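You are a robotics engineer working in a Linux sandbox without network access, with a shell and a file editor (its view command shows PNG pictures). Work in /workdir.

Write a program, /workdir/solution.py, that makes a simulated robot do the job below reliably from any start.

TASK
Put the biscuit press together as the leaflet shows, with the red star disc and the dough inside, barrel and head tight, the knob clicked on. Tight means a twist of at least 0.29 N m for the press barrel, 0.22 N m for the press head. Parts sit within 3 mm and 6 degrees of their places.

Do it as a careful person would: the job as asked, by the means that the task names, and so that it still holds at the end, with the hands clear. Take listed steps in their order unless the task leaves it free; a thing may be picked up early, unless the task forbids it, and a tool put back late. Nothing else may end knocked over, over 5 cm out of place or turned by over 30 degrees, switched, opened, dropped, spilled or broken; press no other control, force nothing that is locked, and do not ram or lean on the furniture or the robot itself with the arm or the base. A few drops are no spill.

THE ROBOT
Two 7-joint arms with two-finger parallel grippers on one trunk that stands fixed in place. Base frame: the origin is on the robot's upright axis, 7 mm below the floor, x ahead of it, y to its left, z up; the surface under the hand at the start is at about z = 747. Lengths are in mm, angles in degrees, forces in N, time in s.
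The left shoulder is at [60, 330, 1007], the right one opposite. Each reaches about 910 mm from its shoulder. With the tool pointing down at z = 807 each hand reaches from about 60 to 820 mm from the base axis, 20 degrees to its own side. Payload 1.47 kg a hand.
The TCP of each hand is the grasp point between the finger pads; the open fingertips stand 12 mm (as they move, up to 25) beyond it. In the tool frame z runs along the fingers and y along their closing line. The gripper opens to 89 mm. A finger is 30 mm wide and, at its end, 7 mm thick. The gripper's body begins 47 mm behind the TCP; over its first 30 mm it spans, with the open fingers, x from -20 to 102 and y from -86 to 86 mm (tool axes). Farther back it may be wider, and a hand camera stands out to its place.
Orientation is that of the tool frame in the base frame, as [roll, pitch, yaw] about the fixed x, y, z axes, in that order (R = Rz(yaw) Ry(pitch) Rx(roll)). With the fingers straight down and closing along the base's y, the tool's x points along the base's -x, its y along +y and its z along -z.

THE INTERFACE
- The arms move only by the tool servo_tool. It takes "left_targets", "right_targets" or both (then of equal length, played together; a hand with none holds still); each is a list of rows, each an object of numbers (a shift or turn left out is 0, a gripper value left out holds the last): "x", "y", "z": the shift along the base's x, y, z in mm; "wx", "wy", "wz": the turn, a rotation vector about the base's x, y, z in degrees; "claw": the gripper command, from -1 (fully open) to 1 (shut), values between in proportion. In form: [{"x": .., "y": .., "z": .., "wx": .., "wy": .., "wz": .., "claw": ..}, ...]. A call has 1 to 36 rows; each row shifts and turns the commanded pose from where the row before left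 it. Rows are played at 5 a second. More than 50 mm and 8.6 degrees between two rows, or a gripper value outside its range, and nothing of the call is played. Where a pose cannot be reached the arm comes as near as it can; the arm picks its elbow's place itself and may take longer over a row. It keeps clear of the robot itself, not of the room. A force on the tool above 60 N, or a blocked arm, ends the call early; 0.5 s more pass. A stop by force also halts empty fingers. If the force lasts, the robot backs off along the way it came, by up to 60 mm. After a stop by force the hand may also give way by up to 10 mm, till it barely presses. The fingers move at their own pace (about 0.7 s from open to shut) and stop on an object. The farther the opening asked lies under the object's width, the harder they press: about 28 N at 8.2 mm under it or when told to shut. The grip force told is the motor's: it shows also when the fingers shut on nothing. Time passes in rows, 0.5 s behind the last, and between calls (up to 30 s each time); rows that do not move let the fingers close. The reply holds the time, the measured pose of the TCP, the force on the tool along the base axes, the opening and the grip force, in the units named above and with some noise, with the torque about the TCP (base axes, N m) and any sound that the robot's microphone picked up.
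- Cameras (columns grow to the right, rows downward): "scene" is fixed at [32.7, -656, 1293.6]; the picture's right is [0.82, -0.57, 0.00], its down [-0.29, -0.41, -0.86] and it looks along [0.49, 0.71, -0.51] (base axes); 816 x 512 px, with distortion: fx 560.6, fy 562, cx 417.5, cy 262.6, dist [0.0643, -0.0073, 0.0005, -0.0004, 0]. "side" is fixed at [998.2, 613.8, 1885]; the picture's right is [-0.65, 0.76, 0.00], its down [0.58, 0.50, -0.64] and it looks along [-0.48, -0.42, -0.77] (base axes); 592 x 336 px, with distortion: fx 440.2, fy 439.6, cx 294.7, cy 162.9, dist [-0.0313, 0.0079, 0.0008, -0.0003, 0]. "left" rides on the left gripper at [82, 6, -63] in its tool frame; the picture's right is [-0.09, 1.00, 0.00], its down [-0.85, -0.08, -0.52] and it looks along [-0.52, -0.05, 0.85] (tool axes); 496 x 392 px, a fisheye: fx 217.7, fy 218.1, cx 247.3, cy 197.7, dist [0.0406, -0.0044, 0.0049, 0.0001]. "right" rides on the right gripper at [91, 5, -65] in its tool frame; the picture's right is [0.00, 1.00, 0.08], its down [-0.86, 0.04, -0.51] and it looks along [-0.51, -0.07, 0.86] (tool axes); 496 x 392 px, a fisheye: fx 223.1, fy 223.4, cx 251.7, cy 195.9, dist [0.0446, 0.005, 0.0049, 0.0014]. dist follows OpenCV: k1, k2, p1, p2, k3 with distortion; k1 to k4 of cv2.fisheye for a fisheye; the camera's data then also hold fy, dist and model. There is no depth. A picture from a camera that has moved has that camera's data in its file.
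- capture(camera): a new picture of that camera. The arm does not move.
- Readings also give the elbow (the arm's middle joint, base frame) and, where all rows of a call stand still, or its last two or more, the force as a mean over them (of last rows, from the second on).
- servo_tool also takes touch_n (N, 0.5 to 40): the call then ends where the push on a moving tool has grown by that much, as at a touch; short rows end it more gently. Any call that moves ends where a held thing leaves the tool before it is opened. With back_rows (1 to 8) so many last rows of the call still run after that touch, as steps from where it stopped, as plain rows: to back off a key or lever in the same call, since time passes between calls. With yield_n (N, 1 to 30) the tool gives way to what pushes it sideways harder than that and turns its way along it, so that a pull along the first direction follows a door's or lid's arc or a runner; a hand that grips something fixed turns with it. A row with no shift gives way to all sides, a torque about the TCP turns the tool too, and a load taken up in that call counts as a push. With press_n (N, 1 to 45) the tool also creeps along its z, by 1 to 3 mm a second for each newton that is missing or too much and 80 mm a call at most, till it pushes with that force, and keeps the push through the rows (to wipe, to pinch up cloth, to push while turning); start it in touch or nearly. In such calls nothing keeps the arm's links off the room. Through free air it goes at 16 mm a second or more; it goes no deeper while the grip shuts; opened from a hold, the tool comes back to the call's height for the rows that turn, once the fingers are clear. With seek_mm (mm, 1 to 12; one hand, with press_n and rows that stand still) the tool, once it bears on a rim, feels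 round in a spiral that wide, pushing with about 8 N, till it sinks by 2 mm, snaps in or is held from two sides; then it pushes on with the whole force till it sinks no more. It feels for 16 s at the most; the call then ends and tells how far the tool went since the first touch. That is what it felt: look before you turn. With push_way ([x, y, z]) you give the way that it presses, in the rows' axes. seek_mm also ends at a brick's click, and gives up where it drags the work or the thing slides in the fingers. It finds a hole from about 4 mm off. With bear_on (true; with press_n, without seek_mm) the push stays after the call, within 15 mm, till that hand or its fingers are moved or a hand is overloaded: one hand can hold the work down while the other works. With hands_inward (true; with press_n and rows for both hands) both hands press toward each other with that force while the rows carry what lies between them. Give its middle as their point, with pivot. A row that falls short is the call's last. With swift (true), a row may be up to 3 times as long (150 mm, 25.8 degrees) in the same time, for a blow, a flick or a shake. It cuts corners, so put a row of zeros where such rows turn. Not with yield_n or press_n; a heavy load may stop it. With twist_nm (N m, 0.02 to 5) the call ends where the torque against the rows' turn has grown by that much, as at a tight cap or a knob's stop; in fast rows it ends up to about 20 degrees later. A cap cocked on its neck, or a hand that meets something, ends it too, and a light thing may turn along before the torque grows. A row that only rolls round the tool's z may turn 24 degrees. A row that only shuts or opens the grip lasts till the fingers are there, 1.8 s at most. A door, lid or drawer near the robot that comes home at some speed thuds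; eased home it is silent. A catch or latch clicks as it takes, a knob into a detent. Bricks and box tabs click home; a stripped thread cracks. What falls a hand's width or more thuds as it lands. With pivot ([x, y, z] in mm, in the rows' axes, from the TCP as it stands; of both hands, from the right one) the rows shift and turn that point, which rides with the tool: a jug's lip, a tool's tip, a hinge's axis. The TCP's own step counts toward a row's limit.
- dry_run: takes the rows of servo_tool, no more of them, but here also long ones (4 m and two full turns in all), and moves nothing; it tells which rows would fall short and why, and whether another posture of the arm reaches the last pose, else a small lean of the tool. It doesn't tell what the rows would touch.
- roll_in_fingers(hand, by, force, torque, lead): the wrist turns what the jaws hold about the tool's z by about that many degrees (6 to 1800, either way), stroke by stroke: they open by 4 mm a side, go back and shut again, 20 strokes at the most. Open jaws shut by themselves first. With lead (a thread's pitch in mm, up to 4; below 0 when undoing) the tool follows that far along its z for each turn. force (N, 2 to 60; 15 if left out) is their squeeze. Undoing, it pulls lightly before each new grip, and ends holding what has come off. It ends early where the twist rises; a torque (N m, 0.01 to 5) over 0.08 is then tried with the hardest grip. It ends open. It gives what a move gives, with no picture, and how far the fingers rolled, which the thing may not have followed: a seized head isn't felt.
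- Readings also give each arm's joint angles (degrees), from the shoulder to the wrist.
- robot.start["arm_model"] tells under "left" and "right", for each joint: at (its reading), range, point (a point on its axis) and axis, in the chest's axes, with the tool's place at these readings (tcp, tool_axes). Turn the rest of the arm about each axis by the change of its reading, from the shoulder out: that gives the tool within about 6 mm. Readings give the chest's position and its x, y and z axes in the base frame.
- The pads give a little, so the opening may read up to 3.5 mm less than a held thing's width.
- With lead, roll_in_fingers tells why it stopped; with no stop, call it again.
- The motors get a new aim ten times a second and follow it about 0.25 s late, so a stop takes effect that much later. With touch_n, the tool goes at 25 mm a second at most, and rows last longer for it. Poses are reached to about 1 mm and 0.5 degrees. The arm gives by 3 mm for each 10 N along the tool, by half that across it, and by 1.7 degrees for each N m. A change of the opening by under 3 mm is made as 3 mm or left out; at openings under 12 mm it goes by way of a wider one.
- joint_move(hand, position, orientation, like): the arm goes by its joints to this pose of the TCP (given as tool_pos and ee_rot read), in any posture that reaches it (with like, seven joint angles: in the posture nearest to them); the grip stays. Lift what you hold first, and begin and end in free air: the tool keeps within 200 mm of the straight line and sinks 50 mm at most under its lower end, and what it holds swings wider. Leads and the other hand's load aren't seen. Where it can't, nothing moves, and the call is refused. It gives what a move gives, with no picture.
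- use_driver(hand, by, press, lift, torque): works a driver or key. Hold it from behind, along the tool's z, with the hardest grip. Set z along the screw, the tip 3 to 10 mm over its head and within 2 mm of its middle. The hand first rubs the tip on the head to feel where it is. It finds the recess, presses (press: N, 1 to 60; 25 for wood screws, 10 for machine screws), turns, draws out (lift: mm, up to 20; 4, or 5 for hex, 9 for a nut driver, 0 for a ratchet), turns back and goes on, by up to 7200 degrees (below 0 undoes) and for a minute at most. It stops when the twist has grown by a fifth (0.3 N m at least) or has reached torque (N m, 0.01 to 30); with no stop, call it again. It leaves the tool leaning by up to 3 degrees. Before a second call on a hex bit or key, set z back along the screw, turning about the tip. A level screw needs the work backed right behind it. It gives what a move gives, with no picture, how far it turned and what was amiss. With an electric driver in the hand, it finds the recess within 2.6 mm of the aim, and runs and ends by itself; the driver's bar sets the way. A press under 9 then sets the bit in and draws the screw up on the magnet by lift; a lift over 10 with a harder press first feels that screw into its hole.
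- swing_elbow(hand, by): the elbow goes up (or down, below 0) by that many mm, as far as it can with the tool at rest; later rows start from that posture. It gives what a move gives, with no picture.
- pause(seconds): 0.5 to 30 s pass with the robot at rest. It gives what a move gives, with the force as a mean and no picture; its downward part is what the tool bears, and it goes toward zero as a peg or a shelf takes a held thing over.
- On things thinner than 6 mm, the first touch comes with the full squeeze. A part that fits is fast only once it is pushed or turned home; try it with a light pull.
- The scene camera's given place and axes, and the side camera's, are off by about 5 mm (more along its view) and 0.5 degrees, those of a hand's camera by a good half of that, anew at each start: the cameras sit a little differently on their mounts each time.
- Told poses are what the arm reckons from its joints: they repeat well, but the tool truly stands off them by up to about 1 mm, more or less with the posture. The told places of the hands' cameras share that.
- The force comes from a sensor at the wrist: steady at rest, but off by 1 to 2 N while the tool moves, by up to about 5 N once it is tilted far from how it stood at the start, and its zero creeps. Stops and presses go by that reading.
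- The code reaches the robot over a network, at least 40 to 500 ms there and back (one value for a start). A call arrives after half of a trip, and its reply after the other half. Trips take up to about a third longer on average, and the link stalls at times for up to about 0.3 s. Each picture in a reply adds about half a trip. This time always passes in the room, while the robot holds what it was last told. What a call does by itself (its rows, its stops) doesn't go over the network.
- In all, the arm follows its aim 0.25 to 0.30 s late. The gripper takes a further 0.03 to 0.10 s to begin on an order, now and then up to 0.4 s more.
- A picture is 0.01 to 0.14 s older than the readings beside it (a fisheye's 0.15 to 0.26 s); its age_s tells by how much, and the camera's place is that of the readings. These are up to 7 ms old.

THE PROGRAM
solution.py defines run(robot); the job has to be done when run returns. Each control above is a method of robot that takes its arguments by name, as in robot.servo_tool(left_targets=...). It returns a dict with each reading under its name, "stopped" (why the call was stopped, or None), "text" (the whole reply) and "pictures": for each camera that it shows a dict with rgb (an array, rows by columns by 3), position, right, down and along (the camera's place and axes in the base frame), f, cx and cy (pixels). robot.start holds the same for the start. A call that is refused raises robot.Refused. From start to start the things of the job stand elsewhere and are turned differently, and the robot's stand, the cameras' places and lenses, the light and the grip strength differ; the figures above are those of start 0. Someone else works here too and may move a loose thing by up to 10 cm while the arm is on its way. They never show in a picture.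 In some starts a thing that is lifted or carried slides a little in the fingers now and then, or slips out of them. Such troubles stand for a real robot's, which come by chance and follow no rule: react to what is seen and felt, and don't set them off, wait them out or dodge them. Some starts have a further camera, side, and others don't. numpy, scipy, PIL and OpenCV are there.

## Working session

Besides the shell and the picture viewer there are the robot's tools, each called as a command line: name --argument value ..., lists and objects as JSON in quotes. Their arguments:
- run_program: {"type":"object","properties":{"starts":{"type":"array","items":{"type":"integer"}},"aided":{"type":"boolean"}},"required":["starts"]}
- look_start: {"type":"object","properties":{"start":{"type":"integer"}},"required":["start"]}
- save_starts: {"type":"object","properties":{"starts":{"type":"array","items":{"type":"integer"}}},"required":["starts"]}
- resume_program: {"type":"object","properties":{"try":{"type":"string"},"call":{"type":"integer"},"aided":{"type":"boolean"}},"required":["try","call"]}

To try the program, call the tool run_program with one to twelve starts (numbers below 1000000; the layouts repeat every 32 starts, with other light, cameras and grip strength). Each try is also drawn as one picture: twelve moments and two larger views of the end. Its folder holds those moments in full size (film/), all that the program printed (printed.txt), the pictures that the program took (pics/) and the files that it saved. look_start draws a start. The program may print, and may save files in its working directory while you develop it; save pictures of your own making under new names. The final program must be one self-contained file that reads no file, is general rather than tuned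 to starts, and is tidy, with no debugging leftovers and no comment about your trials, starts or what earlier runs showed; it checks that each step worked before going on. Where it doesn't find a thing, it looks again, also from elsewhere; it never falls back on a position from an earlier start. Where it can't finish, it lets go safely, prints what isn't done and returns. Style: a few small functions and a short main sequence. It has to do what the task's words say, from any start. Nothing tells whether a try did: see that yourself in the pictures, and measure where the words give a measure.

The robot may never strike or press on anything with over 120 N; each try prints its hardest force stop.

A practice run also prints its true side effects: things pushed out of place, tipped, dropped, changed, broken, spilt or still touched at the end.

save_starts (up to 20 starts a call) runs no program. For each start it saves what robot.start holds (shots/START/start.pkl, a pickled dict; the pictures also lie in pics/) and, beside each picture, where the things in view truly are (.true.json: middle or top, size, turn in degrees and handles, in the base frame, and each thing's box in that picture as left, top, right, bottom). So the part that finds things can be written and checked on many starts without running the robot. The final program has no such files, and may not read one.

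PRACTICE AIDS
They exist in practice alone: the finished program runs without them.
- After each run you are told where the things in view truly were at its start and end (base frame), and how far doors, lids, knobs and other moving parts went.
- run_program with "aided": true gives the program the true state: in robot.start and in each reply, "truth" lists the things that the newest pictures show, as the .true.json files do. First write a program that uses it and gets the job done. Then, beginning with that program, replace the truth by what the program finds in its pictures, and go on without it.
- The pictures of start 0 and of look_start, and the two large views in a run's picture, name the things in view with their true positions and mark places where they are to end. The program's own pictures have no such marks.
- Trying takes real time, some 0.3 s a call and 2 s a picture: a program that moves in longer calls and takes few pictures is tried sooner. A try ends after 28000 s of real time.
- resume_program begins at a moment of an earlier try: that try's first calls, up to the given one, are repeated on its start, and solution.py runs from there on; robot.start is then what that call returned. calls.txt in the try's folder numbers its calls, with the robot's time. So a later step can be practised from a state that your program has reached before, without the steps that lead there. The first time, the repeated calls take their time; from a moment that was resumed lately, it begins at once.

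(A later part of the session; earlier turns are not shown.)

```bash
cd /workdir && wc -l src/*.py && cat src/a_geometry.py src/b_vision.py
```

```text
  272 src/a_geometry.py
  273 src/b_vision.py
  128 src/c_scene.py
  249 src/d_arm.py
  596 src/e_steps.py
 1518 total
"""Puts the biscuit press together with two arms.

The hand cameras calibrate themselves on the table top and find each part by its
outline. Grasps are chosen by their clearance. The left hand steadies the press
while the right one screws, and holds the rod while the knob is clicked on.
Lengths are in mm and angles in degrees.
"""
from collections import namedtuple
from copy import copy
from itertools import combinations, islice, product

import cv2
import numpy as np
from scipy.ndimage import maximum_filter1d
from scipy.optimize import least_squares
from scipy.spatial.transform import Rotation

UP = np.array([0.0, 0.0, 1.0])
LEVEL = np.diag([1.0, 1.0, 0.0])
SIDES = {"left": 1, "right": -1}
STILL = {"z": 0}
RANDOM = np.random.default_rng(0)

# A thing's middle and axis; a hand's TCP and its axes as columns.
Pose = namedtuple("Pose", "at axis")
Tool = namedtuple("Tool", "at axes")
# A way to set a hand, with its openings on the way there and on the thing.
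Option = namedtuple("Option", "cost tool openings")


class Setback(Exception):
    """Something went wrong that a new attempt may mend."""


class Slipped(Setback):
    """The held part has left the fingers."""


class Unfinished(Exception):
    """A step that could not be done."""


# ---------------------------------------------------------------- geometry

def length(v):
    return np.linalg.norm(v, axis=-1)


def unit(v):
    return v / (length(v)[..., None] + 1e-9)


def turn(axis, degrees):
    return cv2.Rodrigues(np.radians(degrees) * np.asarray(axis, float))[0]


def heading(azimuth, tilt=90):
    """The direction that is tilted from the vertical toward an azimuth."""
    a, t = np.broadcast_arrays(np.radians(azimuth), np.radians(tilt))
    return np.stack([np.cos(a) * np.sin(t), np.sin(a) * np.sin(t), np.cos(t)], -1)


def azimuth_of(v):
    return np.degrees(np.arctan2(v[1], v[0]))


def angle(a, b):
    return np.degrees(np.arccos(np.clip(a @ b, -1, 1)))


def hand_axes(azimuth, lean=0):
    """Fingers down with the camera toward azimuth; lean lowers the camera's side."""
    return turn(UP, azimuth) @ turn([0, 1, 0], lean) @ np.diag([1.0, -1.0, -1.0])


def hand_azimuth(axes):
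    """How far a hand is turned about the vertical, whichever way it leans."""
    return azimuth_of([axes[0, 0] - axes[1, 1], axes[1, 0] + axes[0, 1]])


def between(start, end):
    """The rotation vector that takes one set of axes to another."""
    return Rotation.from_matrix(end @ start.T).as_rotvec(True)


def shifted(tool, x=0, y=0, z=0):
    """The hand's pose moved along its own axes."""
    return Tool(tool.at + tool.axes @ [x, y, z], tool.axes)


def in_hand(tool, pose, ends=1):
    """A gripped part's pose in the tool frame; of two like ends, the one nearer the hand is its top."""
    at, axis = np.array([pose.at - tool.at, pose.axis]) @ tool.axes * [1, 0, 1]
    return Pose(at, unit(-axis if ends == 2 and axis[2] > 0 else axis))


def in_room(tool, held):
    return Pose(tool.at + tool.axes @ held.at, tool.axes @ held.axis)


def can_stand(held):
    return angle(held.axis, -UP) < 70


def holding(held, at, azimuth, tilt=0):
    """The hand's pose in which its load is upright, or tilted that far, with its middle at a point."""
    lean = np.degrees(np.arctan2(-held.axis[0], -held.axis[2]))
    axes = hand_axes(azimuth, lean - np.copysign(tilt, lean))
    return Tool(at - axes @ held.at, axes)


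def grid(xs, ys, zs):
    return np.stack(np.meshgrid(xs, ys, zs, indexing="ij"), -1).reshape(-1, 3).astype(float)


def fingertip(opening):
    """How far the fingertips stand beyond the TCP."""
    return np.sqrt(55 ** 2 - ((opening - 18) / 2) ** 2) - 29.8


def hand_boxes(opening):
    """The hand as boxes in the tool frame: [box, axis, (low, high)]."""
    tip, pad = fingertip(opening), opening / 2
    finger = np.array([[-15, 15, pad, pad + 7, tip - 10, tip],
                       [-15, 15, pad, pad + 13, tip - 45, tip - 10],
                       [-18, 18, pad + 3, pad + 50, -100, tip - 47]])
    other = finger[:, [0, 1, 3, 2, 4, 5]] * [1, 1, -1, -1, 1, 1]
    body = [[-22, 30, -52, 52, -80, -47], [-37, 37, -52, 52, -150, -80],
            [-56, -35, -16, 16, -115, -80], [-48, 48, -48, 48, -290, -150],
            [30, 100, -18, 18, -95, -62], [100, 112, -18, 18, -95, -76]]
    return np.r_[finger, other, body].reshape(-1, 3, 2)


def corners(boxes):
    return np.array([list(product(*box)) for box in boxes])


# ------------------------------------------------------------------ shapes

class Round:
    """A part made of drums (radius, bottom, top) along its axis.

    Further rims are (radius, height, facing): they show from the side that is
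    tilted so far from the axis, outward. Edges are rows of point, tangent and
    the normals of the two faces that meet there.
    """

    def __init__(self, height, drums, rims=(), bevel=0.0, clear=False):
        self.nominal, self.bevel, self.clear = (height, drums, rims), bevel, clear
        self.squash = 1.0
        self.resize(1.0)

    def resize(self, scale):
        height, drums, rims = self.nominal
        self.drums = (np.array(drums) - [0, height / 2, height / 2]) * scale
        self.rims = [(r * scale, (z - height / 2) * scale, facing, facing) for r, z, facing in rims]
        for r, bottom, top in self.drums:
            self.rims += [(r - self.bevel, bottom + self.bevel, 180, 0 if self.clear else 90),
                          (r - self.bevel, top - self.bevel, 0, 180 if self.clear else 90)]
        self.radius, self.height = self.drums[:, 0].max(), height * scale

    def frames(self, axes, toward_eye=(0.6, 0.7, -0.4)):
        across = unit(np.cross(axes, toward_eye))
        return np.stack([np.cross(across, axes), across, axes], -2)

    def edges(self, spacing, eye_distance):
        rows = []
        for r, z, first, second in self.rims:
            around = np.linspace(0, 360, max(8, int(6.3 * r / spacing)), endpoint=False)
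            rows.append(np.stack([heading(around) * r + UP * z, heading(around + 90),
                                  heading(around, first), heading(around, second)], 1))
        for r, bottom, top in self.drums:
            flank = r / np.sqrt(max(1 - (r / eye_distance) ** 2, 0.7))
            heights = np.linspace(bottom, top, int((top - bottom - 4) / spacing + 2.5))[1:-1]
            rows += [[[[0, side * flank, z], UP, [1, 0, 0], [1, 0, 0]]]
                     for z in heights for side in (-1, 1)]
        return np.concatenate(rows) * [1, self.squash, 1]

    def surface(self, pose):
        points = [heading(np.linspace(0, 360, int(r) + 4, endpoint=False)) * r * share + UP * z
                  for r, bottom, top in self.drums
                  for z in np.linspace(bottom, top, int((top - bottom) / 7) + 2)
                  for share in ((1, 0.5) if z == top else (1,))]
        return pose.at + np.concatenate(points) @ self.frames(pose.axis)


class Stack(Round):
    """Round shapes on one axis, each given with the height of its middle."""

    def __init__(self, layers):
        self.squash = 1.0
        self.drums = np.concatenate([shape.drums + [0, height, height] for shape, height in layers])
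        self.rims = [(r, z + height, *facings) for shape, height in layers for r, z, *facings in shape.rims]


class Panel:
    """A rectangle with a level width, which is its axis, that rises at a slope."""

    def __init__(self, width, depth, slope):
        self.width, self.rise = width, heading(0, 90 - slope) * depth

    def frames(self, axes, toward_eye=None):
        return np.stack([np.cross(axes, UP), axes, np.broadcast_to(UP, axes.shape)], -2)

    def edges(self, spacing, eye_distance):
        wide = np.array([0, self.width, 0])
        return np.array([[a * side + b * step, unit(b), UP, UP]
                         for a, b in ((wide, self.rise), (self.rise, wide)) for side in (-0.5, 0.5)
                         for step in np.linspace(-0.47, 0.47, int(length(b) / spacing / 4))])

    def surface(self, pose):
        steps = grid(np.linspace(-0.5, 0.5, 40), np.linspace(-0.5, 0.5, int(self.width / 7)), [0])
        return pose.at + (steps[:, :1] * self.rise + steps * [0, self.width, 0]) @ self.frames(pose.axis)


# hand: who fetches the part.  seat: its bottom's height in the finished press.
# entry: how far it has to sink past the top of what takes it before it is let go.
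# width, grips: where the jaws take it, as (lean of the hand against its axis, distance
# under its top, fingertips beyond that point), best first.  ends: 2 if they look alike.
# rests: (tilt, height of its middle) of the ways it can lie besides standing.
# tint: bounds of log(red / green), log(green / blue) and log(blue / blue around it),
# on the ring mark (radius, height over its middle).
Part = namedtuple("Part", "name hand shape seat entry width grips ends rests tint mark")
ANY = (-9, 9)
GREY, RED = ((-0.2, 0.15), (-0.2, 0.15)), ((0.5, 9), ANY, ANY)
FOOT = Part("foot ring", None, Round(26.8, [(28, 0, 26.8)], [(22.8, 26.8, 0), (15.5, 10.5, -25), (23, 0, 180), (15.5, 8, 195)]),
            seat=0, entry=0, width=55, grips=((0, 9, 10), (0, 5, 5), (40, 8, 1)), ends=1,
            rests=((180, 13.4), (90, 28)), tint=GREY + ((-9, 0.1),), mark=(20, 0))
DISC = Part("star disc", "left", Round(3, [(22.5, 0, 3)]),
            seat=11, entry=-12, width=45, grips=((0, 1.5, 3.5), (0, 1.5, 1)), ends=2,
            rests=((0, 15.5),), tint=RED, mark=(19.5, 1))
SEAL = Part("sealing ring", "left", Round(4, [(22.5, 0.6, 3.4)], [(18.3, 2, 0)]),
            seat=14, entry=-12, width=45, grips=((0, 2, 4), (0, 2, 1.5)), ends=2,
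            rests=((0, 14),), tint=((-9, -0.14), (-9, -0.1), ANY), mark=(20.5, 1))
BARREL = Part("barrel", "left", Round(101.5, [(22.5, 0, 101.5)], [(22.5, 7.5, 90), (22.5, 94, 90)], clear=True),
              seat=18, entry=1.1, width=45, grips=((50, 28, 8), (60, 28, 8), (40, 28, 4), (60, 45, 5), (0, 10, 10)),
              ends=2, rests=((90, 22.5),), tint=((-0.2, 0.05), (-0.2, 0.05), (-0.1, 9)), mark=(8, 0))
DOUGH = Part("dough", "left", Round(53, [(17.3, 3, 50)], [(14.3, 0, 180), (14.3, 53, 0)]),
             seat=14, entry=10, width=35, grips=((0, 8, 10), (50, 21, 4), (60, 21, 4), (25, 10, 8)), ends=2,
             rests=((90, 17.5),), tint=((0, 0.25), (0.2, 0.9), ANY), mark=(6, 18))
PLUNGER = Part("plunger", "right", Round(102.5, [(19.1, 0, 11), (4.3, 11, 102.5)], bevel=0.2),
               seat=67, entry=12, width=8.6, grips=((0, 9, 10), (60, 52, 1), (25, 12, 8), (60, 52, -2)), ends=1,
               rests=((99, 12.3),), tint=GREY + ((0, 9),), mark=(12, -44))
HEAD = Part("head", "right", Round(17.3, [(27.6, 0, 17.3)], [(4.6, 17, 0), (4.6, 13, 180)] * 3 + [(22.8, 0, 180)]),
            seat=107.5, entry=40, width=55, grips=((0, 8, 5), (0, 6, 3), (40, 8, 2)), ends=1,
            rests=((25, 19), (180, 8.7), (90, 27.6)), tint=GREY + (ANY,), mark=(16, 8))
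COLLAR = Part("collar", "right", Round(15.3, [(10.8, 0, 15.3)], [(4.6, 15.3, 0)], bevel=0.2),
              seat=125, entry=20, width=21, grips=((0, 7, 4), (0, 5, 3), (55, 8, -1)), ends=2,
              rests=((90, 10.8),), tint=GREY + ((-9, -0.2),), mark=(4, 0))
KNOB = Part("knob", "right", Round(28, [(18.9, 13, 24)], [(9.7, 0, 125)] + [(4.4, 0, 180)] * 3),
            seat=159.5, entry=0, width=38, grips=((0, 7, 8), (15, 7, 6), (30, 7, 4)), ends=1,
            rests=((59, 15.8), (180, 14), (80, 22)), tint=RED, mark=(8, 7))
INNER = DISC, SEAL, DOUGH
OVERTURNED_GRIPS = (125, 21, 12), (140, 22, 14)

# The upper ends of the plunger and the barrel, by which they are told in the press.
ROD = PLUNGER._replace(shape=Round(24, [(4.3, 0, 24)], bevel=0.4), seat=145.5)
TUBE = BARREL._replace(shape=Round(70, [(22.5, 0, 70)], [(22.5, 62.5, 90)]), seat=49.5)

# The most telling parts are looked for first.
PARTS = DISC, KNOB, SEAL, DOUGH, FOOT, HEAD, COLLAR, PLUNGER, BARREL
ROUGH_TABLE, BOARD_HEIGHT, LEAFLET_HEIGHT = 747, 15, 136.5
BOARDS = [Panel(183 * scale, 260 * scale, 0) for scale in (0.965, 1, 1.035)]
LEAFLET = Panel(420, 297, 60)
SEEN = 0.35
PROBES = np.r_[[UP * 0], heading(np.arange(0, 360, 60)) * 1.4, heading(np.arange(30, 390, 45)) * 2.7]

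# The left hand's poses for a survey: x, y, height, the camera's azimuth and a lean about y.
SURVEY = ((450, 370, 240, 90, 0), (500, 130, 240, 90, 0), (540, 280, 240, 0, 0), (500, 130, 240, -90, 0),
          (450, 420, 240, -90, 0), (640, 380, 320, -90, -25), (600, 130, 320, -60, -30), (620, 280, 320, 90, -15))


# ------------------------------------------------------------------ vision

def blur(image, sigma):
    return cv2.GaussianBlur(image, (0, 0), sigma) if sigma else image


def sample(image, u, v):
    return cv2.remap(image, u, v, cv2.INTER_LINEAR)


class View:
    """A picture of a hand camera, with the pose that the hand had."""

    def __init__(self, picture, hand, tool, opening):
        self.picture, self.hand, self.tool, self.white = picture, hand, tool, 0
        self.rgb = np.asarray(picture["rgb"], np.float32)
        self.eye = np.array(picture["position"], float)
        self.axes = np.array([picture[k] for k in ("right", "down", "along")], float)
        rows, columns = np.indices(self.rgb.shape[:2])
        self.free = (np.hypot(columns - picture["cx"], rows - picture["cy"]) < 240).astype(np.float32)
        for box in corners(hand_boxes(opening)[:7]):
            self.hide(tool.at + box @ tool.axes.T)
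        self.fields = {}

    def correct(self, error, white):
        """Applies the camera's mounting error (shift and turn in the tool frame) and colour cast."""
        self.white = white
        self.eye = self.eye + self.tool.axes @ error[:3]
        self.axes = self.axes @ turn(self.tool.axes @ error[3:], 1).T

    def lens(self, x, y, z):
        p = self.picture
        off = np.sqrt(x * x + y * y) + 1e-6
        theta = np.arctan2(off, z)
        k1, k2, k3, k4 = map(float, p["dist"])
        t = theta * theta
        gain = theta / off * (1 + t * (k1 + t * (k2 + t * (k3 + t * k4))))
        return x * gain * float(p["f"]) + float(p["cx"]), y * gain * float(p["fy"]) + float(p["cy"])

    def pixels(self, points):
        return self.lens(*np.moveaxis((points - self.eye) @ self.axes.T, -1, 0).astype(np.float32))

    def hide(self, points):
        outline = cv2.convexHull(np.stack(self.pixels(points), -1).astype(np.int32))
        cv2.fillConvexPoly(self.free, outline, 0)
        cv2.polylines(self.free, [outline], True, 0, 5)
        self.fields = {}

    def field(self, sigma):
        """Edge strength against its surroundings, at twice the edge's angle, and the mask."""
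        if sigma not in self.fields:
            smooth = blur(self.rgb, 0.7)
            gx, gy = cv2.Scharr(smooth, -1, 1, 0) / 32, cv2.Scharr(smooth, -1, 0, 1) / 32
            size = np.sqrt((gx * gx + gy * gy).sum(2)) + 1e-3
            weight = self.free / (size * (blur(size, 2.5) + np.median(size) + 0.3))
            layers = (gy * gy - gx * gx).sum(2) * weight, -2 * (gx * gy).sum(2) * weight, self.free
            self.fields[sigma] = blur(np.dstack(layers), sigma)
        return self.fields[sigma]

    def match(self, shape, poses, spacing, sigma):
        """For each pose, the summed support of its visible edges, and their weight."""
        toward_eye = self.eye - poses.at
        frames = shape.frames(poses.axis, toward_eye)
        eye = np.einsum("nij,nj->ni", frames, toward_eye).astype(np.float32)
        edges = shape.edges(spacing, np.median(length(eye[:, :2])) + 1).astype(np.float32)
        at, along, first, second = edges.transpose(1, 0, 2)
        seen = (eye @ first.T >= (at * first).sum(1)) | (eye @ second.T >= (at * second).sum(1))
        basis = (frames @ self.axes.T).transpose(2, 0, 1).astype(np.float32, order="C")
        points = basis @ at.T - (self.axes @ toward_eye.T).astype(np.float32)[..., None]
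        u, v = self.lens(*points)
        du, dv = np.subtract(self.lens(*(points + basis @ along.T * 0.3)), (u, v))
        found = sample(self.field(sigma), u, v)
        step = np.sqrt(du * du + dv * dv) + 1e-6
        support = (found[..., 0] * (du * du - dv * dv) + found[..., 1] * 2 * du * dv) / step
        return (support * seen).sum(1), (found[..., 2] * step * seen).sum(1)

    def sees(self, points):
        u, v = self.pixels(points)
        rows, columns = self.free.shape
        inside = (u > 0) & (v > 0) & (u < columns - 1) & (v < rows - 1)
        return inside & (self.free[(v * inside).astype(int), (u * inside).astype(int)] > 0)

    def colours(self, points):
        """White-balanced log colours at a table of points, masked where unseen."""
        logs = np.log(sample(blur(self.rgb, 0.7), *self.pixels(points)) + 4) - self.white
        return np.ma.array(logs, mask=np.repeat(~self.sees(points)[..., None], 3, -1))

    def features(self, height):
        """Rays to marks on the table, and their descriptors as seen from straight above."""
        steps = np.arange(-480, 480, 1.3)
        plane = grid(self.eye[0] + steps, self.eye[1] + steps, [height]).reshape(len(steps), -1, 3)
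        grey = np.log(self.rgb.mean(2) + 8)
        grey = np.clip(128 + 250 * (blur(grey, 1) - blur(grey, 12)), 0, 255).astype(np.uint8)
        flat = cv2.remap(grey, *self.pixels(plane), cv2.INTER_CUBIC)
        sift = cv2.SIFT_create(1200, contrastThreshold=0.02, enable_precise_upscale=True)
        mask = cv2.erode(self.sees(plane).astype(np.uint8), np.ones((13, 13)))
        marks = list({mark.pt: mark for mark in sift.detect(flat, mask)}.values())
        for mark in marks:
            mark.angle = 0
        marks, descriptors = sift.compute(flat, marks)
        offsets = np.array([mark.pt[::-1] for mark in marks]) * 1.3 + steps[0]
        return unit(np.c_[offsets, np.full(len(marks), height - self.eye[2])]), descriptors


def calibrate(views, rough_height):
    """The table's height and both cameras' mounting errors, from marks seen twice."""
    marks = [view.features(rough_height) for view in views]
    pairs = [((i, j), (marks[i][0][best.queryIdx], marks[j][0][best.trainIdx]))
             for i, j in combinations(range(len(views)), 2)
             for best, second in cv2.BFMatcher().knnMatch(marks[i][1], marks[j][1], k=2)
             if best.distance < 0.7 * second.distance]
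    which, rays = map(np.array, zip(*pairs))
    eyes, tools = np.array([v.eye for v in views]), np.array([v.tool.axes for v in views])
    hands = [int(view.hand == "right") for view in views]

    def sights(x, used):
        shift, twist = np.einsum("vij,vkj->kvi", tools, x[:12].reshape(2, 2, 3)[hands])
        return (eyes + shift)[which[used]], rays[used] + np.cross(np.radians(twist)[which[used]], rays[used])

    def crossings(x, used):
        eye, ray = sights(x, used)
        normal, base = np.cross(ray[:, 0], ray[:, 1]), eye[:, 1] - eye[:, 0]
        reach = (np.cross(base, ray[:, 1]) * normal).sum(1) / length(normal) ** 2
        return (base * unit(normal)).sum(1), eye[:, 0, 2] + ray[:, 0, 2] * reach

    def misses(x, used):
        eye, ray = sights(x, used)
        hit = eye + ray * ((x[12] - eye[..., 2]) / ray[..., 2])[..., None]
        return (hit[:, 0, :2] - hit[:, 1, :2]).ravel()

    def solve(residuals, x):
        prior = np.r_[np.tile([0.3, 0.3, 0.3, 3, 3, 3], 2), 0]
        return least_squares(lambda y: np.r_[residuals(y), y * prior], x, loss="cauchy").x

    used = np.flatnonzero(length(np.cross(rays[:, 0], rays[:, 1])) > 0.25)
    gaps, heights = crossings(np.zeros(13), used)
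    used = used[(abs(gaps) < 12) & (abs(heights - rough_height) < 45)]
    x = solve(lambda y: crossings(y, used)[0], np.zeros(13))
    heights = crossings(x, used)[1]
    x[12] = max(rough_height + np.arange(-30, 30, 0.5), key=lambda z: (
        (abs(heights - z) < 2).sum() + 0.7 * (abs(heights - z - BOARD_HEIGHT) < 2).sum()))
    used = used[abs(heights - x[12]) < 4]
    x = solve(lambda y: misses(y, used), x)
    return x[12], {"left": x[:6], "right": x[6:12]}


def support(shape, poses, views, spacing=4, sigma=0):
    """How well the pictures show a shape's outline in each of many poses."""
    total, weight = np.zeros((2, len(poses.at)))
    in_all_views = isinstance(shape, (Panel, Stack)) or np.ptp(poses.at, axis=0).max() < 60 and len(views) < 3
    for view in views:
        distance = length(poses.at - view.eye)
        near = np.flatnonzero((view.sees(poses.at) & (distance < 520)) | in_all_views)
        for start in range(0, len(near), 1000):
            some = near[start:start + 1000]
            found, count = view.match(shape, Pose(poses.at[some], poses.axis[some]), spacing, sigma)
            total[some] += found * spacing * 300 / distance[some]
            weight[some] += count * spacing * 300 / distance[some]
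    return total / (weight + (250 if isinstance(shape, Stack) else 50))


def refine(shape, poses, views, shift, tilt, rounds=10, tries=120, spacing=3):
    """Improves poses by a shrinking random search; shift and tilt (numbers or matrices) are its first spreads."""
    at, axis = np.atleast_2d(poses.at), np.atleast_2d(poses.axis)
    pixel = min(length(at - view.eye).mean() / view.picture["f"] for view in views)
    each = np.arange(len(at))
    for spread in 0.7 ** np.arange(rounds):
        noise = RANDOM.normal(size=(2, len(at), tries, 3)) * np.linspace(0, spread * 1.5, tries)[:, None]
        at, axis = at[:, None] + noise[0].dot(shift), unit(axis[:, None] + noise[1].dot(np.radians(tilt)))
        sigma = min(round(spread * np.max(shift) / min(pixel, 1.5) * 0.7), 3)
        scores = support(shape, Pose(at.reshape(-1, 3), axis.reshape(-1, 3)), views, spacing, sigma)
        best = scores.reshape(-1, tries).argmax(1)
        at, axis = at[each, best], axis[each, best]
    return Pose(at, axis), support(shape, Pose(at, axis), views, 2)


def peaks(poses, scores, count, apart=12):
    """The best poses that do not lie in the same place, and their scores."""
    order, chosen = np.argsort(-scores)[:4000], []
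    while len(order) and len(chosen) < count:
        chosen.append(order[0])
        order = order[length(poses.at[order] - poses.at[order[0]]) > apart]
    return Pose(poses.at[chosen], poses.axis[chosen]), scores[chosen]


def every_pose(places, axes):
    return Pose(np.repeat(places, len(axes), 0), np.tile(axes, (len(places), 1)))


def tints(part, poses, views):
    ring = heading(np.arange(0, 360, 30))
    on = poses.at[:, None] + (ring * part.mark[0] + UP * part.mark[1]) @ part.shape.frames(poses.axis)
    around = on.mean(1, keepdims=True) + ring * (part.shape.radius + 22)
    seen = []
    for view in views:
        colour, ground = (np.ma.median(view.colours(points), 1) for points in (on, around))
        seen.append(np.ma.column_stack([-np.diff(colour), colour[:, 2] - ground[:, 2]]))
    return np.ma.median(np.ma.stack(seen), 0).filled(0)


def off_colour(part, poses, views):
    tint = tints(part, poses, views)
    return abs(tint - np.clip(tint, *np.transpose(part.tint))).sum(1)


def off_balance(part, poses, table):
    """A penalty for tilts at which the part is unlikely to rest, and for a knob that would stand in mid-air."""
    tilts = angle(poses.axis, UP)[:, None] - ([0] + [tilt for tilt, _ in part.rests])
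    gaps = poses.at[:, 2:] - part.shape.height / 2 - table - [0, BOARD_HEIGHT]
    afloat = np.maximum(abs(gaps).min(1) - 3, 0) * (abs(poses.axis[:, 2]) > 0.9) * (part is KNOB)
    on_rim = (abs(poses.axis[:, 2]) < 0.7) * (part in (FOOT, HEAD))
    return np.maximum(abs(tilts).min(1) - 13, 0) / 40 + afloat / 10 + 0.2 * on_rim + 0.04 * (poses.axis[:, 2] < -0.7)


def on_a_line(shape, poses, views):
    """A penalty for matches that go on to both sides, as those with a straight edge do."""
    beside = poses.at[:, None] + heading(np.arange(0, 360, 3)) * max(shape.height, 2 * shape.radius)
    scores = support(shape, Pose(beside.reshape(-1, 3), np.repeat(poses.axis, 120, 0)), views, 6, 1)
    return scores.reshape(-1, 2, 60).min(1).max(1)


def best_fit(shape, guess, views, shift, tilt):
    """The best (score, pose) near a guess."""
    poses, scores = refine(shape, every_pose([guess.at], [guess.axis] * 3), views, shift, tilt)
    return scores.max(), Pose(poses.at[scores.argmax()], poses.axis[scores.argmax()])


def confirm(part, guess, views, spread=2.5, least=SEEN):
    """The part's exact pose near a guess, upright if in doubt, or None if it is not there."""
    score, pose = best_fit(part.shape, guess, views, spread, 2 * spread)
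    if abs(pose.axis[2]) > 0.8:
        upright_score, upright_pose = best_fit(part.shape, Pose(guess.at, UP * np.sign(pose.axis[2])), views, spread, 0)
        if upright_score > score * (0.94 if part.shape.height > 40 else 0.85):
            pose = upright_pose
    return pose if score > least else None


def search(part, places, views, missed):
    """The best (score, pose) of a part that rests on one of these places; those where it was missed count less."""
    shape, likely = part.shape, []

    def doubts(poses):
        misses = sum(length(poses.at - at) < 30 for at in missed)
        return 2 * off_colour(part, poses, views) + off_balance(part, poses, places[:, 2].min()) + 0.07 * misses

    for tilt, middle in ((0, shape.height / 2),) + part.rests:
        turns = np.arange(0, 360 / part.ends if tilt % 180 else 1, 12 if shape.height > 60 else 24)
        poses = every_pose(places + UP * middle, heading(turns, tilt))
        poses, scores = peaks(poses, support(shape, poses, views, max(4, shape.radius / 2.2), 2), 400, 5)
        likely.append(peaks(poses, scores - off_colour(part, poses, views), 40 if tilt % 180 else 15, 9)[0])
    poses, scores = refine(shape, Pose(*map(np.concatenate, zip(*likely))), views, 4, 8, 6, 40, 4)
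    best = np.argsort(doubts(poses) + on_a_line(shape, poses, views) - scores)[:8]
    poses, scores = refine(shape, Pose(poses.at[best], poses.axis[best]), views, 2, 5, 7)
    scores -= doubts(poses) + on_a_line(shape, poses, views)
    return scores.max(), Pose(poses.at[scores.argmax()], poses.axis[scores.argmax()])


def find_panel(panels, places, azimuths, views):
    """Which of some panels the pictures show, and its pose."""
    poses, found = every_pose(places, heading(azimuths)), []
    poses, _ = peaks(poses, support(panels[len(panels) // 2], poses, views, 10, 3), 10)
    for panel in panels:
        fits, scores = refine(panel, poses, views, 5 * LEVEL, 2 * LEVEL, 6, 40)
        found += [(score, panel, Pose(at, axis)) for score, at, axis in zip(scores, *fits)]
    return max(found, key=lambda entry: entry[0])[1:]


def colour_cast(points, views):
    """The mean tint of a grey surface."""
    colours = np.ma.concatenate([view.colours(points[None])[0] for view in views])
    return np.ma.median(colours - colours[:, 1:2], 0).data
```

```bash
cd /workdir && cat src/c_scene.py
```

```text
# ------------------------------------------------------------------- scene

class Scene:
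    """What the cameras have shown: the table, the fixtures, the loose parts and the press."""

    def __init__(self, views):
        own = {hand: [view for view in views if view.hand == hand] for hand in SIDES}
        self.table, self.errors = calibrate(views, ROUGH_TABLE)
        self.whites = {hand: colour_cast(self.area(420, 800, -500, 500), own[hand]) for hand in SIDES}
        self.adjust(views)
        self.leaflet = find_panel([LEAFLET], self.area(600, 980, -350, 400, LEAFLET_HEIGHT),
                                  np.arange(65, 116, 2.5), views)[1]
        boards = [find_panel(BOARDS, self.area(320, 750, 60, 560, BOARD_HEIGHT) * [1, side, 1],
                             np.arange(30, 151, 4), own[hand]) for hand, side in SIDES.items()]
        self.boards = [pose for _, pose in boards]
        self.loose, self.built, self.spares, self.press = {}, [], [], None
        self.ends = {part: part.ends for part in PARTS}  # 1 once it is known which end goes down
        self.missed = {part: [] for part in PARTS}  # where a closer look did not show it
        self.lift = {BARREL.name: 6, HEAD.name: 7}  # how far parts stand over their seats for now
        for part in PARTS:
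            self.search(part, own.get(part.hand, views))
        self.resize(max(np.arange(0.94, 1.06, 0.01), key=lambda scale: self.agreement(scale, views)))
        self.fixtures = [panel.surface(pose) for panel, pose in boards + [(LEAFLET, self.leaflet)]]
        self.fixtures += self.rack()

    def area(self, near, far, right, left, height=0, step=10):
        return grid(np.arange(near, far, step), np.arange(right, left, step), [self.table + height])

    def depth(self, places):
        """How far places lie behind the boards' middles; the table's edge is before the boards' front ends."""
        left, right = (board.at for board in self.boards)
        return (places - left) @ np.cross(unit(left - right), UP)

    def adjust(self, views):
        for view in views:
            view.correct(self.errors[view.hand], self.whites[view.hand])
        return views

    def resize(self, scale):
        self.scale = scale
        for part in PARTS + (ROD, TUBE):
            part.shape.resize(scale)

    def agreement(self, scale, views):
        self.resize(scale)
        return sum(refine(part.shape, pose, views, 0.7, 1, 4, 60)[1][0] for part, pose in self.loose.items())

    def rack(self):
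        """The other two discs, and the bars under the discs and the sealing ring."""
        row, disc, seal = self.boards[0].axis, self.loose[DISC].at, self.loose[SEAL].at
        self.spares = [disc - row * 58, disc + row * 58]
        bar = np.outer(np.arange(-30, 31, 3), row) - UP * 4
        return [DISC.shape.surface(Pose(at, UP)) for at in self.spares] + [disc + bar, seal + bar]

    def search(self, part, views):
        """Looks for a part on all free places of the table and the boards, and tells how well it was seen."""
        places = self.area(230, 880, self.boards[1].at[1] - 300, self.boards[0].at[1] + 300, step=6)
        local = (places - self.leaflet.at) @ LEAFLET.frames(self.leaflet.axis).T
        places = places[(local[:, 0] < -75) | (abs(local[:, 1]) > LEAFLET.width / 2)]
        taken = [pose.at for other, pose in self.loose.items() if other is not part] + self.spares
        for at in taken + [self.press] * bool(self.built and part not in INNER):
            places = places[length((places - at)[:, :2]) > 25]
        on_boards = [places[(abs((places - board.at) @ BOARDS[0].frames(board.axis).T) < [110, 150, 30]).all(1)]
                     + UP * BOARD_HEIGHT for board in self.boards]
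        score, (at, axis) = search(part, np.concatenate([places] + on_boards), views, self.missed[part])
        reverse = part is BARREL and part in self.loose and axis @ self.loose[part].axis < 0
        self.loose[part] = Pose(at, -axis if reverse else axis)
        return score

    def locate(self, views, trust):
        """How well and where the pictures show the press; its last place has a head start of trust."""
        shown = [ROD if part is PLUNGER else part for part in self.built if part not in INNER]
        outline = Stack([(part.shape, self.seat(part).at[2] - self.table) for part in shown])
        steps = np.arange(-114, 115, 3)
        poses = every_pose(self.press + grid(steps, steps, [0]), [UP])
        poses, _ = peaks(poses, support(outline, poses, views, 5, 1) + trust * (length(poses.at - self.press) < 5), 6, 5)
        poses, scores = refine(outline, poses, views, 1.5 * LEVEL, 0, 7, 60)
        best = np.argmax(scores + trust * (length(poses.at - self.press) < 12))
        return scores[best], poses.at[best]

    def seat(self, part):
        """A part's pose in the press."""
        bottom = part.seat * self.scale + self.lift.get(part.name, 0)
        return Pose(self.press + UP * (bottom + part.shape.height / 2), UP)

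    def shift_plunger(self, by):
        self.lift[PLUNGER.name] = self.lift[KNOB.name] = self.lift.get(KNOB.name, 0) + by

    def top(self, part):
        return self.seat(part).at + UP * part.shape.height / 2

    def obstacles(self, *ignored):
        things = list(self.loose.items()) + [(part, self.seat(part)) for part in self.built]
        return self.fixtures + [part.shape.surface(pose) for part, pose in things if part not in ignored]

    def is_free(self, place, radius, *ignored):
        return all(length((points - place)[:, :2]).min() > radius for points in self.obstacles(*ignored))

    def gaps(self, tool, boxes, obstacles):
        """The hand's distances from the table, from the unseen room at the side and from each obstacle."""
        hull = tool.at + corners(boxes) @ tool.axes.T
        gaps = [hull[..., 2].min() - self.table, self.boards[0].at[1] + 280 - hull[..., 1].max()]
        for points in obstacles:
            local = (points - tool.at) @ tool.axes
            local = local[((local > boxes.min((0, 2)) - 30) & (local < boxes.max((0, 2)) + 30)).all(1), None]
            gaps.append(np.maximum(boxes[..., 0] - local, local - boxes[..., 1]).max(2).min(initial=30))
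        return np.array(gaps)

    def rises(self, arm, tools):
        """How far each of some poses must be raised for the hand and its load to pass freely."""
        obstacles, boxes = self.obstacles(), arm.boxes()

        def is_clear(tool):
            return self.gaps(tool, boxes, obstacles).min() > 18

        return [next((rise for rise in range(0, 220, 10) if is_clear(arm.raised(tool, rise))), 220) for tool in tools]

    def choose(self, arm, options, *ignored, margin=-1):
        """The roomiest of some options that the arm can reach, if any."""
        obstacles, ranked = self.obstacles(*ignored), []
        for option in options:
            gaps = self.gaps(option.tool, np.concatenate(list(map(hand_boxes, option.openings))), obstacles) - margin
            if gaps.min() > 0:
                ranked.append(option._replace(cost=option.cost + arm.strain(option.tool) + 10 * np.exp(-gaps / 2.5).sum()))
        ranked.sort(key=lambda option: option.cost)
        return next((option for option in ranked if arm.posture(option.tool) is not None), None)
```

```bash
cd /workdir && cat src/d_arm.py
```

```text
# --------------------------------------------------------------------- arm

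def claw(opening):
    return {"claw": float(1 - 2 * np.clip(opening, 0, 89) / 89)}


def rows_for(shift, rotation, step):
    count = int(max(length(shift) / step, length(rotation) / 8.4)) + 1
    return [dict(zip(("x", "y", "z", "wx", "wy", "wz"), map(float, np.r_[shift, rotation] / count)))] * count


class Arm:
    """One arm with its gripper and camera. Both arms share the latest readings."""

    def __init__(self, robot, hand, readings):
        self.robot, self.hand, self.side, self.readings = robot, hand, SIDES[hand], readings
        self.model = {key: np.array(value, float) for key, value in robot.start["arm_model"][hand].items()}
        self.chest = np.array(robot.start["chest position"], float)
        self.shoulder = self.chest + self.model["point"][0]
        self.limits = self.model["range"].T + [[12, 50, 12, 12, 12, 12, 8], [-12, -12, -12, 2, -12, -12, -8]]
        self.lens = (robot.start["pictures"][hand]["position"] - self.tool.at) @ self.tool.axes
        self.other = self.part = self.width = self.held = self.taken_at = None
        self.busy = False  # whether it grips the press

    def read(self, name):
        return np.array(self.readings[f"{self.hand}_{name}"], float)

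    @property
    def tool(self):
        return Tool(self.read("tool_pos"), Rotation.from_euler("xyz", self.read("ee_rot"), True).as_matrix())

    def boxes(self):
        """The hand and its load as boxes in the tool frame."""
        if not self.part:
            return hand_boxes(self.read("opening"))
        load = self.part.shape.surface(self.held)
        return np.r_[hand_boxes(self.read("opening")), [np.c_[load.min(0), load.max(0)]]]

    def wrist(self, tool):
        """Where the wrist is from the shoulder, as seen from above."""
        return LEVEL @ (shifted(tool, z=-247).at - self.shoulder)

    def bearing(self, tool):
        """The wrist's direction from the shoulder, and the hand's turn against it."""
        facing = azimuth_of(self.wrist(tool))
        return facing, (hand_azimuth(tool.axes) - facing + 180) % 360 - 180

    def strain(self, tool):
        """A cost for folding or stretching the arm, and for turning the wrist or the camera away from its own side."""
        return length(self.within(tool, 280, 540).at - tool.at) / 25 + tool.axes @ [-0.5, 0, 1] @ heading(self.side * 75)

    def within(self, tool, near, far):
        """The pose moved till the wrist is between two distances from the shoulder."""
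        out = self.wrist(tool)
        return Tool(tool.at + unit(out) * np.clip(length(out), near, far) - out, tool.axes)

    def raised(self, tool, rise):
        """The pose moved up and, near the leaflet and the walls, a little away from them."""
        outside = tool.at[:2] - np.clip(tool.at[:2], [0, -220], [580, 220])
        way = np.r_[-0.3 * np.tanh(outside / 60), 1]
        return self.within(Tool(tool.at + way * rise, tool.axes), 215, np.inf)

    def overhead(self, tool):
        """The pose moved up into free air, where the arm reaches easily."""
        x, y, z = self.within(tool, 320, 590).at
        return Tool(np.array([min(x, 580), y, max(z, ROUGH_TABLE + 285)]), tool.axes)

    def forward(self, joints):
        """The hand's pose at these joint angles, and the joints' points and axes."""
        turned, moved, points, axes = np.eye(3), self.chest, [], []
        for point, axis, change in zip(self.model["point"], unit(self.model["axis"]), joints - self.model["at"]):
            points.append(moved + turned @ point)
            axes.append(turned @ axis)
            turned = turned @ turn(axis, change)
            moved = points[-1] - turned @ point
        tool = Tool(moved + turned @ self.model["tcp"], turned @ self.model["tool_axes"].T)
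        return tool, np.array(points), np.array(axes)

    def posture(self, goal):
        """Joint angles for a pose, with the elbow up and inside their limits, or None."""
        facing, twist = np.multiply(self.bearing(goal), self.model["axis"][0, 2])
        joints = np.array([facing, 10, 0, 80, 0, 70, -twist])
        for step in range(40):
            tool, points, axes = self.forward(joints)
            error = np.r_[(goal.at - tool.at) / 300, cv2.Rodrigues(goal.axes @ tool.axes.T)[0][:, 0]]
            if step >= 25 and abs(error).max() < 1e-3:
                return joints
            slopes = np.r_[np.cross(axes, tool.at - points).T / 300, axes.T]
            inverse = slopes.T @ np.linalg.inv(slopes @ slopes.T + 1e-3 * np.eye(6))
            elbow_up = (np.eye(7) - inverse @ slopes)[:, 2] * -joints[2] / 2
            change = np.degrees(inverse @ error) + elbow_up * (step < 25)
            joints = np.clip(joints + change * 25 / max(abs(change).max(), 25), *self.limits)
        return None

    def call(self, control, **arguments):
        """Runs a control and tells whether it was stopped."""
        reply = control(**arguments)
        self.readings.update(reply)
        if self.part and "left the tool" in (reply["stopped"] or ""):
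            self.check_load()
            raise Setback("it shifted in the fingers")
        return bool(reply["stopped"])

    def wait(self, seconds):
        self.readings.update(self.robot.pause(seconds=seconds))

    def weigh(self):
        self.wait(1)
        return -self.read("ft_force")[2]

    def play(self, rows, **options):
        return any(self.call(self.robot.servo_tool, **{f"{self.hand}_targets": rows[start:start + 36]}, **options)
                   for start in range(0, len(rows), 36))

    def move(self, *points, step=48, **options):
        """Goes straight from point to point, in rows no longer than step."""
        rows = []
        for way in np.diff([self.tool.at, *points], axis=0):
            rows += rows_for(way, np.zeros(3), step) + [STILL]
        stopped = self.play(rows, **options)
        if stopped and not options:
            raise Setback("the hand met something on its way")
        return stopped

    def follow(self, *tools):
        """Goes smoothly through some poses."""
        rows = []
        for start, end in zip((self.tool,) + tools, tools):
            rows += rows_for(end.at - start.at, between(start.axes, end.axes), 35)
        if self.play(rows + [STILL]):
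            raise Setback("the hand met something on its way")

    def way_to(self, goal):
        """Poses on the straight line to a goal, turning round the side on which the wrist has room."""
        start = self.tool
        spin = sum(self.bearing(goal)) - sum(self.bearing(start))
        lean = between(start.axes, turn(UP, -spin) @ goal.axes)
        count = int(max(length(goal.at - start.at) / 28, np.hypot(spin, length(lean)) / 7)) + 1
        return [Tool(start.at + (goal.at - start.at) * share, turn(UP, spin * share) @ turn(lean, share) @ start.axes)
                for share in np.linspace(0, 1, count + 1)]

    def feel(self, at, force=2.5):
        """Goes slowly to a point, and tells whether it touched something before."""
        return self.move(at, step=3, touch_n=force)

    def jaws(self, opening):
        if opening < 89 or self.read("opening") < 88:
            self.play([claw(opening), STILL])

    def grip(self, width, soft=False):
        """Shuts the jaws, on a soft thing just a little, and tells whether they hold something of that width."""
        self.width = width
        self.jaws(width - 3.5 if soft else 0)
        if soft:
            self.wait(2)
        return self.is_gripping()

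    def is_gripping(self):
        for _ in range(4):
            if self.read("gripper_force") > 0.6:
                return -8 < self.read("opening") - self.width < 4
            self.wait(0.7)
        return False

    def check_load(self):
        self.wait(0.7)
        if not self.is_gripping():
            self.part = None
            raise Slipped("it slipped from the fingers")

    def take(self, tool, width):
        """Goes gently to a pose at the press and grips there."""
        self.busy = True
        if self.feel(tool.at, 5) or not self.grip(width):
            self.release()
            raise Setback("the fingers did not get round it")

    def release(self, back=50):
        self.part, self.busy = None, False
        self.jaws(self.read("opening") + 13)
        self.move(shifted(self.tool, z=-back).at, step=25)

    def swing(self, goal):
        """Goes to a pose by the joints: in one go or, if the arm has to unwind, in stages."""
        if self.is_folded_back(goal):
            now = self.read("joint angles")
            self.follow(*(self.forward(np.r_[now[:5], bend, now[6]])[0] for bend in np.arange(now[5], 45, 7)))
        joints = self.posture(goal)
        stages = [] if joints is None else list(np.linspace(self.read("joint angles"), joints, 6)[1:-1])
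        while not self.set_joints(goal, joints):
            if not stages:
                raise Setback("the arm found no way there")
            at, axes = self.forward(stages[0])[0]
            self.set_joints(Tool(np.r_[at[:2], max(at[2], goal.at[2])], axes), stages.pop(0))

    def set_joints(self, goal, joints):
        turns = Rotation.from_matrix(goal.axes).as_euler("xyz", True)
        like = {} if joints is None else {"like": joints.tolist()}
        try:
            self.call(self.robot.joint_move, hand=self.hand, position=goal.at.tolist(), orientation=turns.tolist(), **like)
        except self.robot.Refused:
            return False
        return True

    def is_folded_back(self, goal):
        """Whether the wrist is bent the other way than a pose needs it."""
        joints = self.posture(goal) if self.read("joint angles")[5] < 0 else None
        return joints is not None and joints[5] > 30

    def is_near(self, goal):
        at, axes = self.tool
        return length((goal.at - at)[:2]) < 130 and abs(goal.axes - axes).max() < 0.3 and not self.is_folded_back(goal)

    def travel(self, goal):
        """Goes to a pose from above: directly if it is near, else by way of free air."""
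        if not self.is_near(goal):
            over = self.overhead(self.tool).at
            self.move(self.raised(self.tool, (over[2] - self.tool.at[2]) * 0.6).at, over)
            self.swing(self.overhead(goal))
        if length(between(self.tool.axes, goal.axes)) > 0.4:
            self.follow(Tool(self.tool.at, goal.axes))
        drop = self.tool.at[2] - goal.at[2]
        if length(goal.at - self.tool.at) > 1:
            self.move(self.tool.at - UP * drop if drop < 0 else goal.at + UP * min(drop, 90), goal.at)

    def park(self):
        self.travel(Tool(np.array([380, self.side * 380, ROUGH_TABLE + 330]), hand_axes(0)))

    def look(self):
        self.wait(0.5)
        picture = self.robot.capture(camera=self.hand)["pictures"][self.hand]
        return View(picture, self.hand, self.tool, self.read("opening"))

    def hide_load(self, view):
        if self.part:
            view.hide(self.part.shape.surface(in_room(self.tool, self.held)))

    def survey(self, lowest=0):
        """Pictures of this arm's half of the table from all round."""
        views = []
        for x, y, height, azimuth, lean in SURVEY:
            axes = turn([0, 1, 0], lean) @ hand_axes(self.side * azimuth)
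            self.swing(Tool(np.array([x, self.side * y, ROUGH_TABLE + max(height, lowest)], float), axes))
            views.append(self.look())
        self.park()
        return views
```

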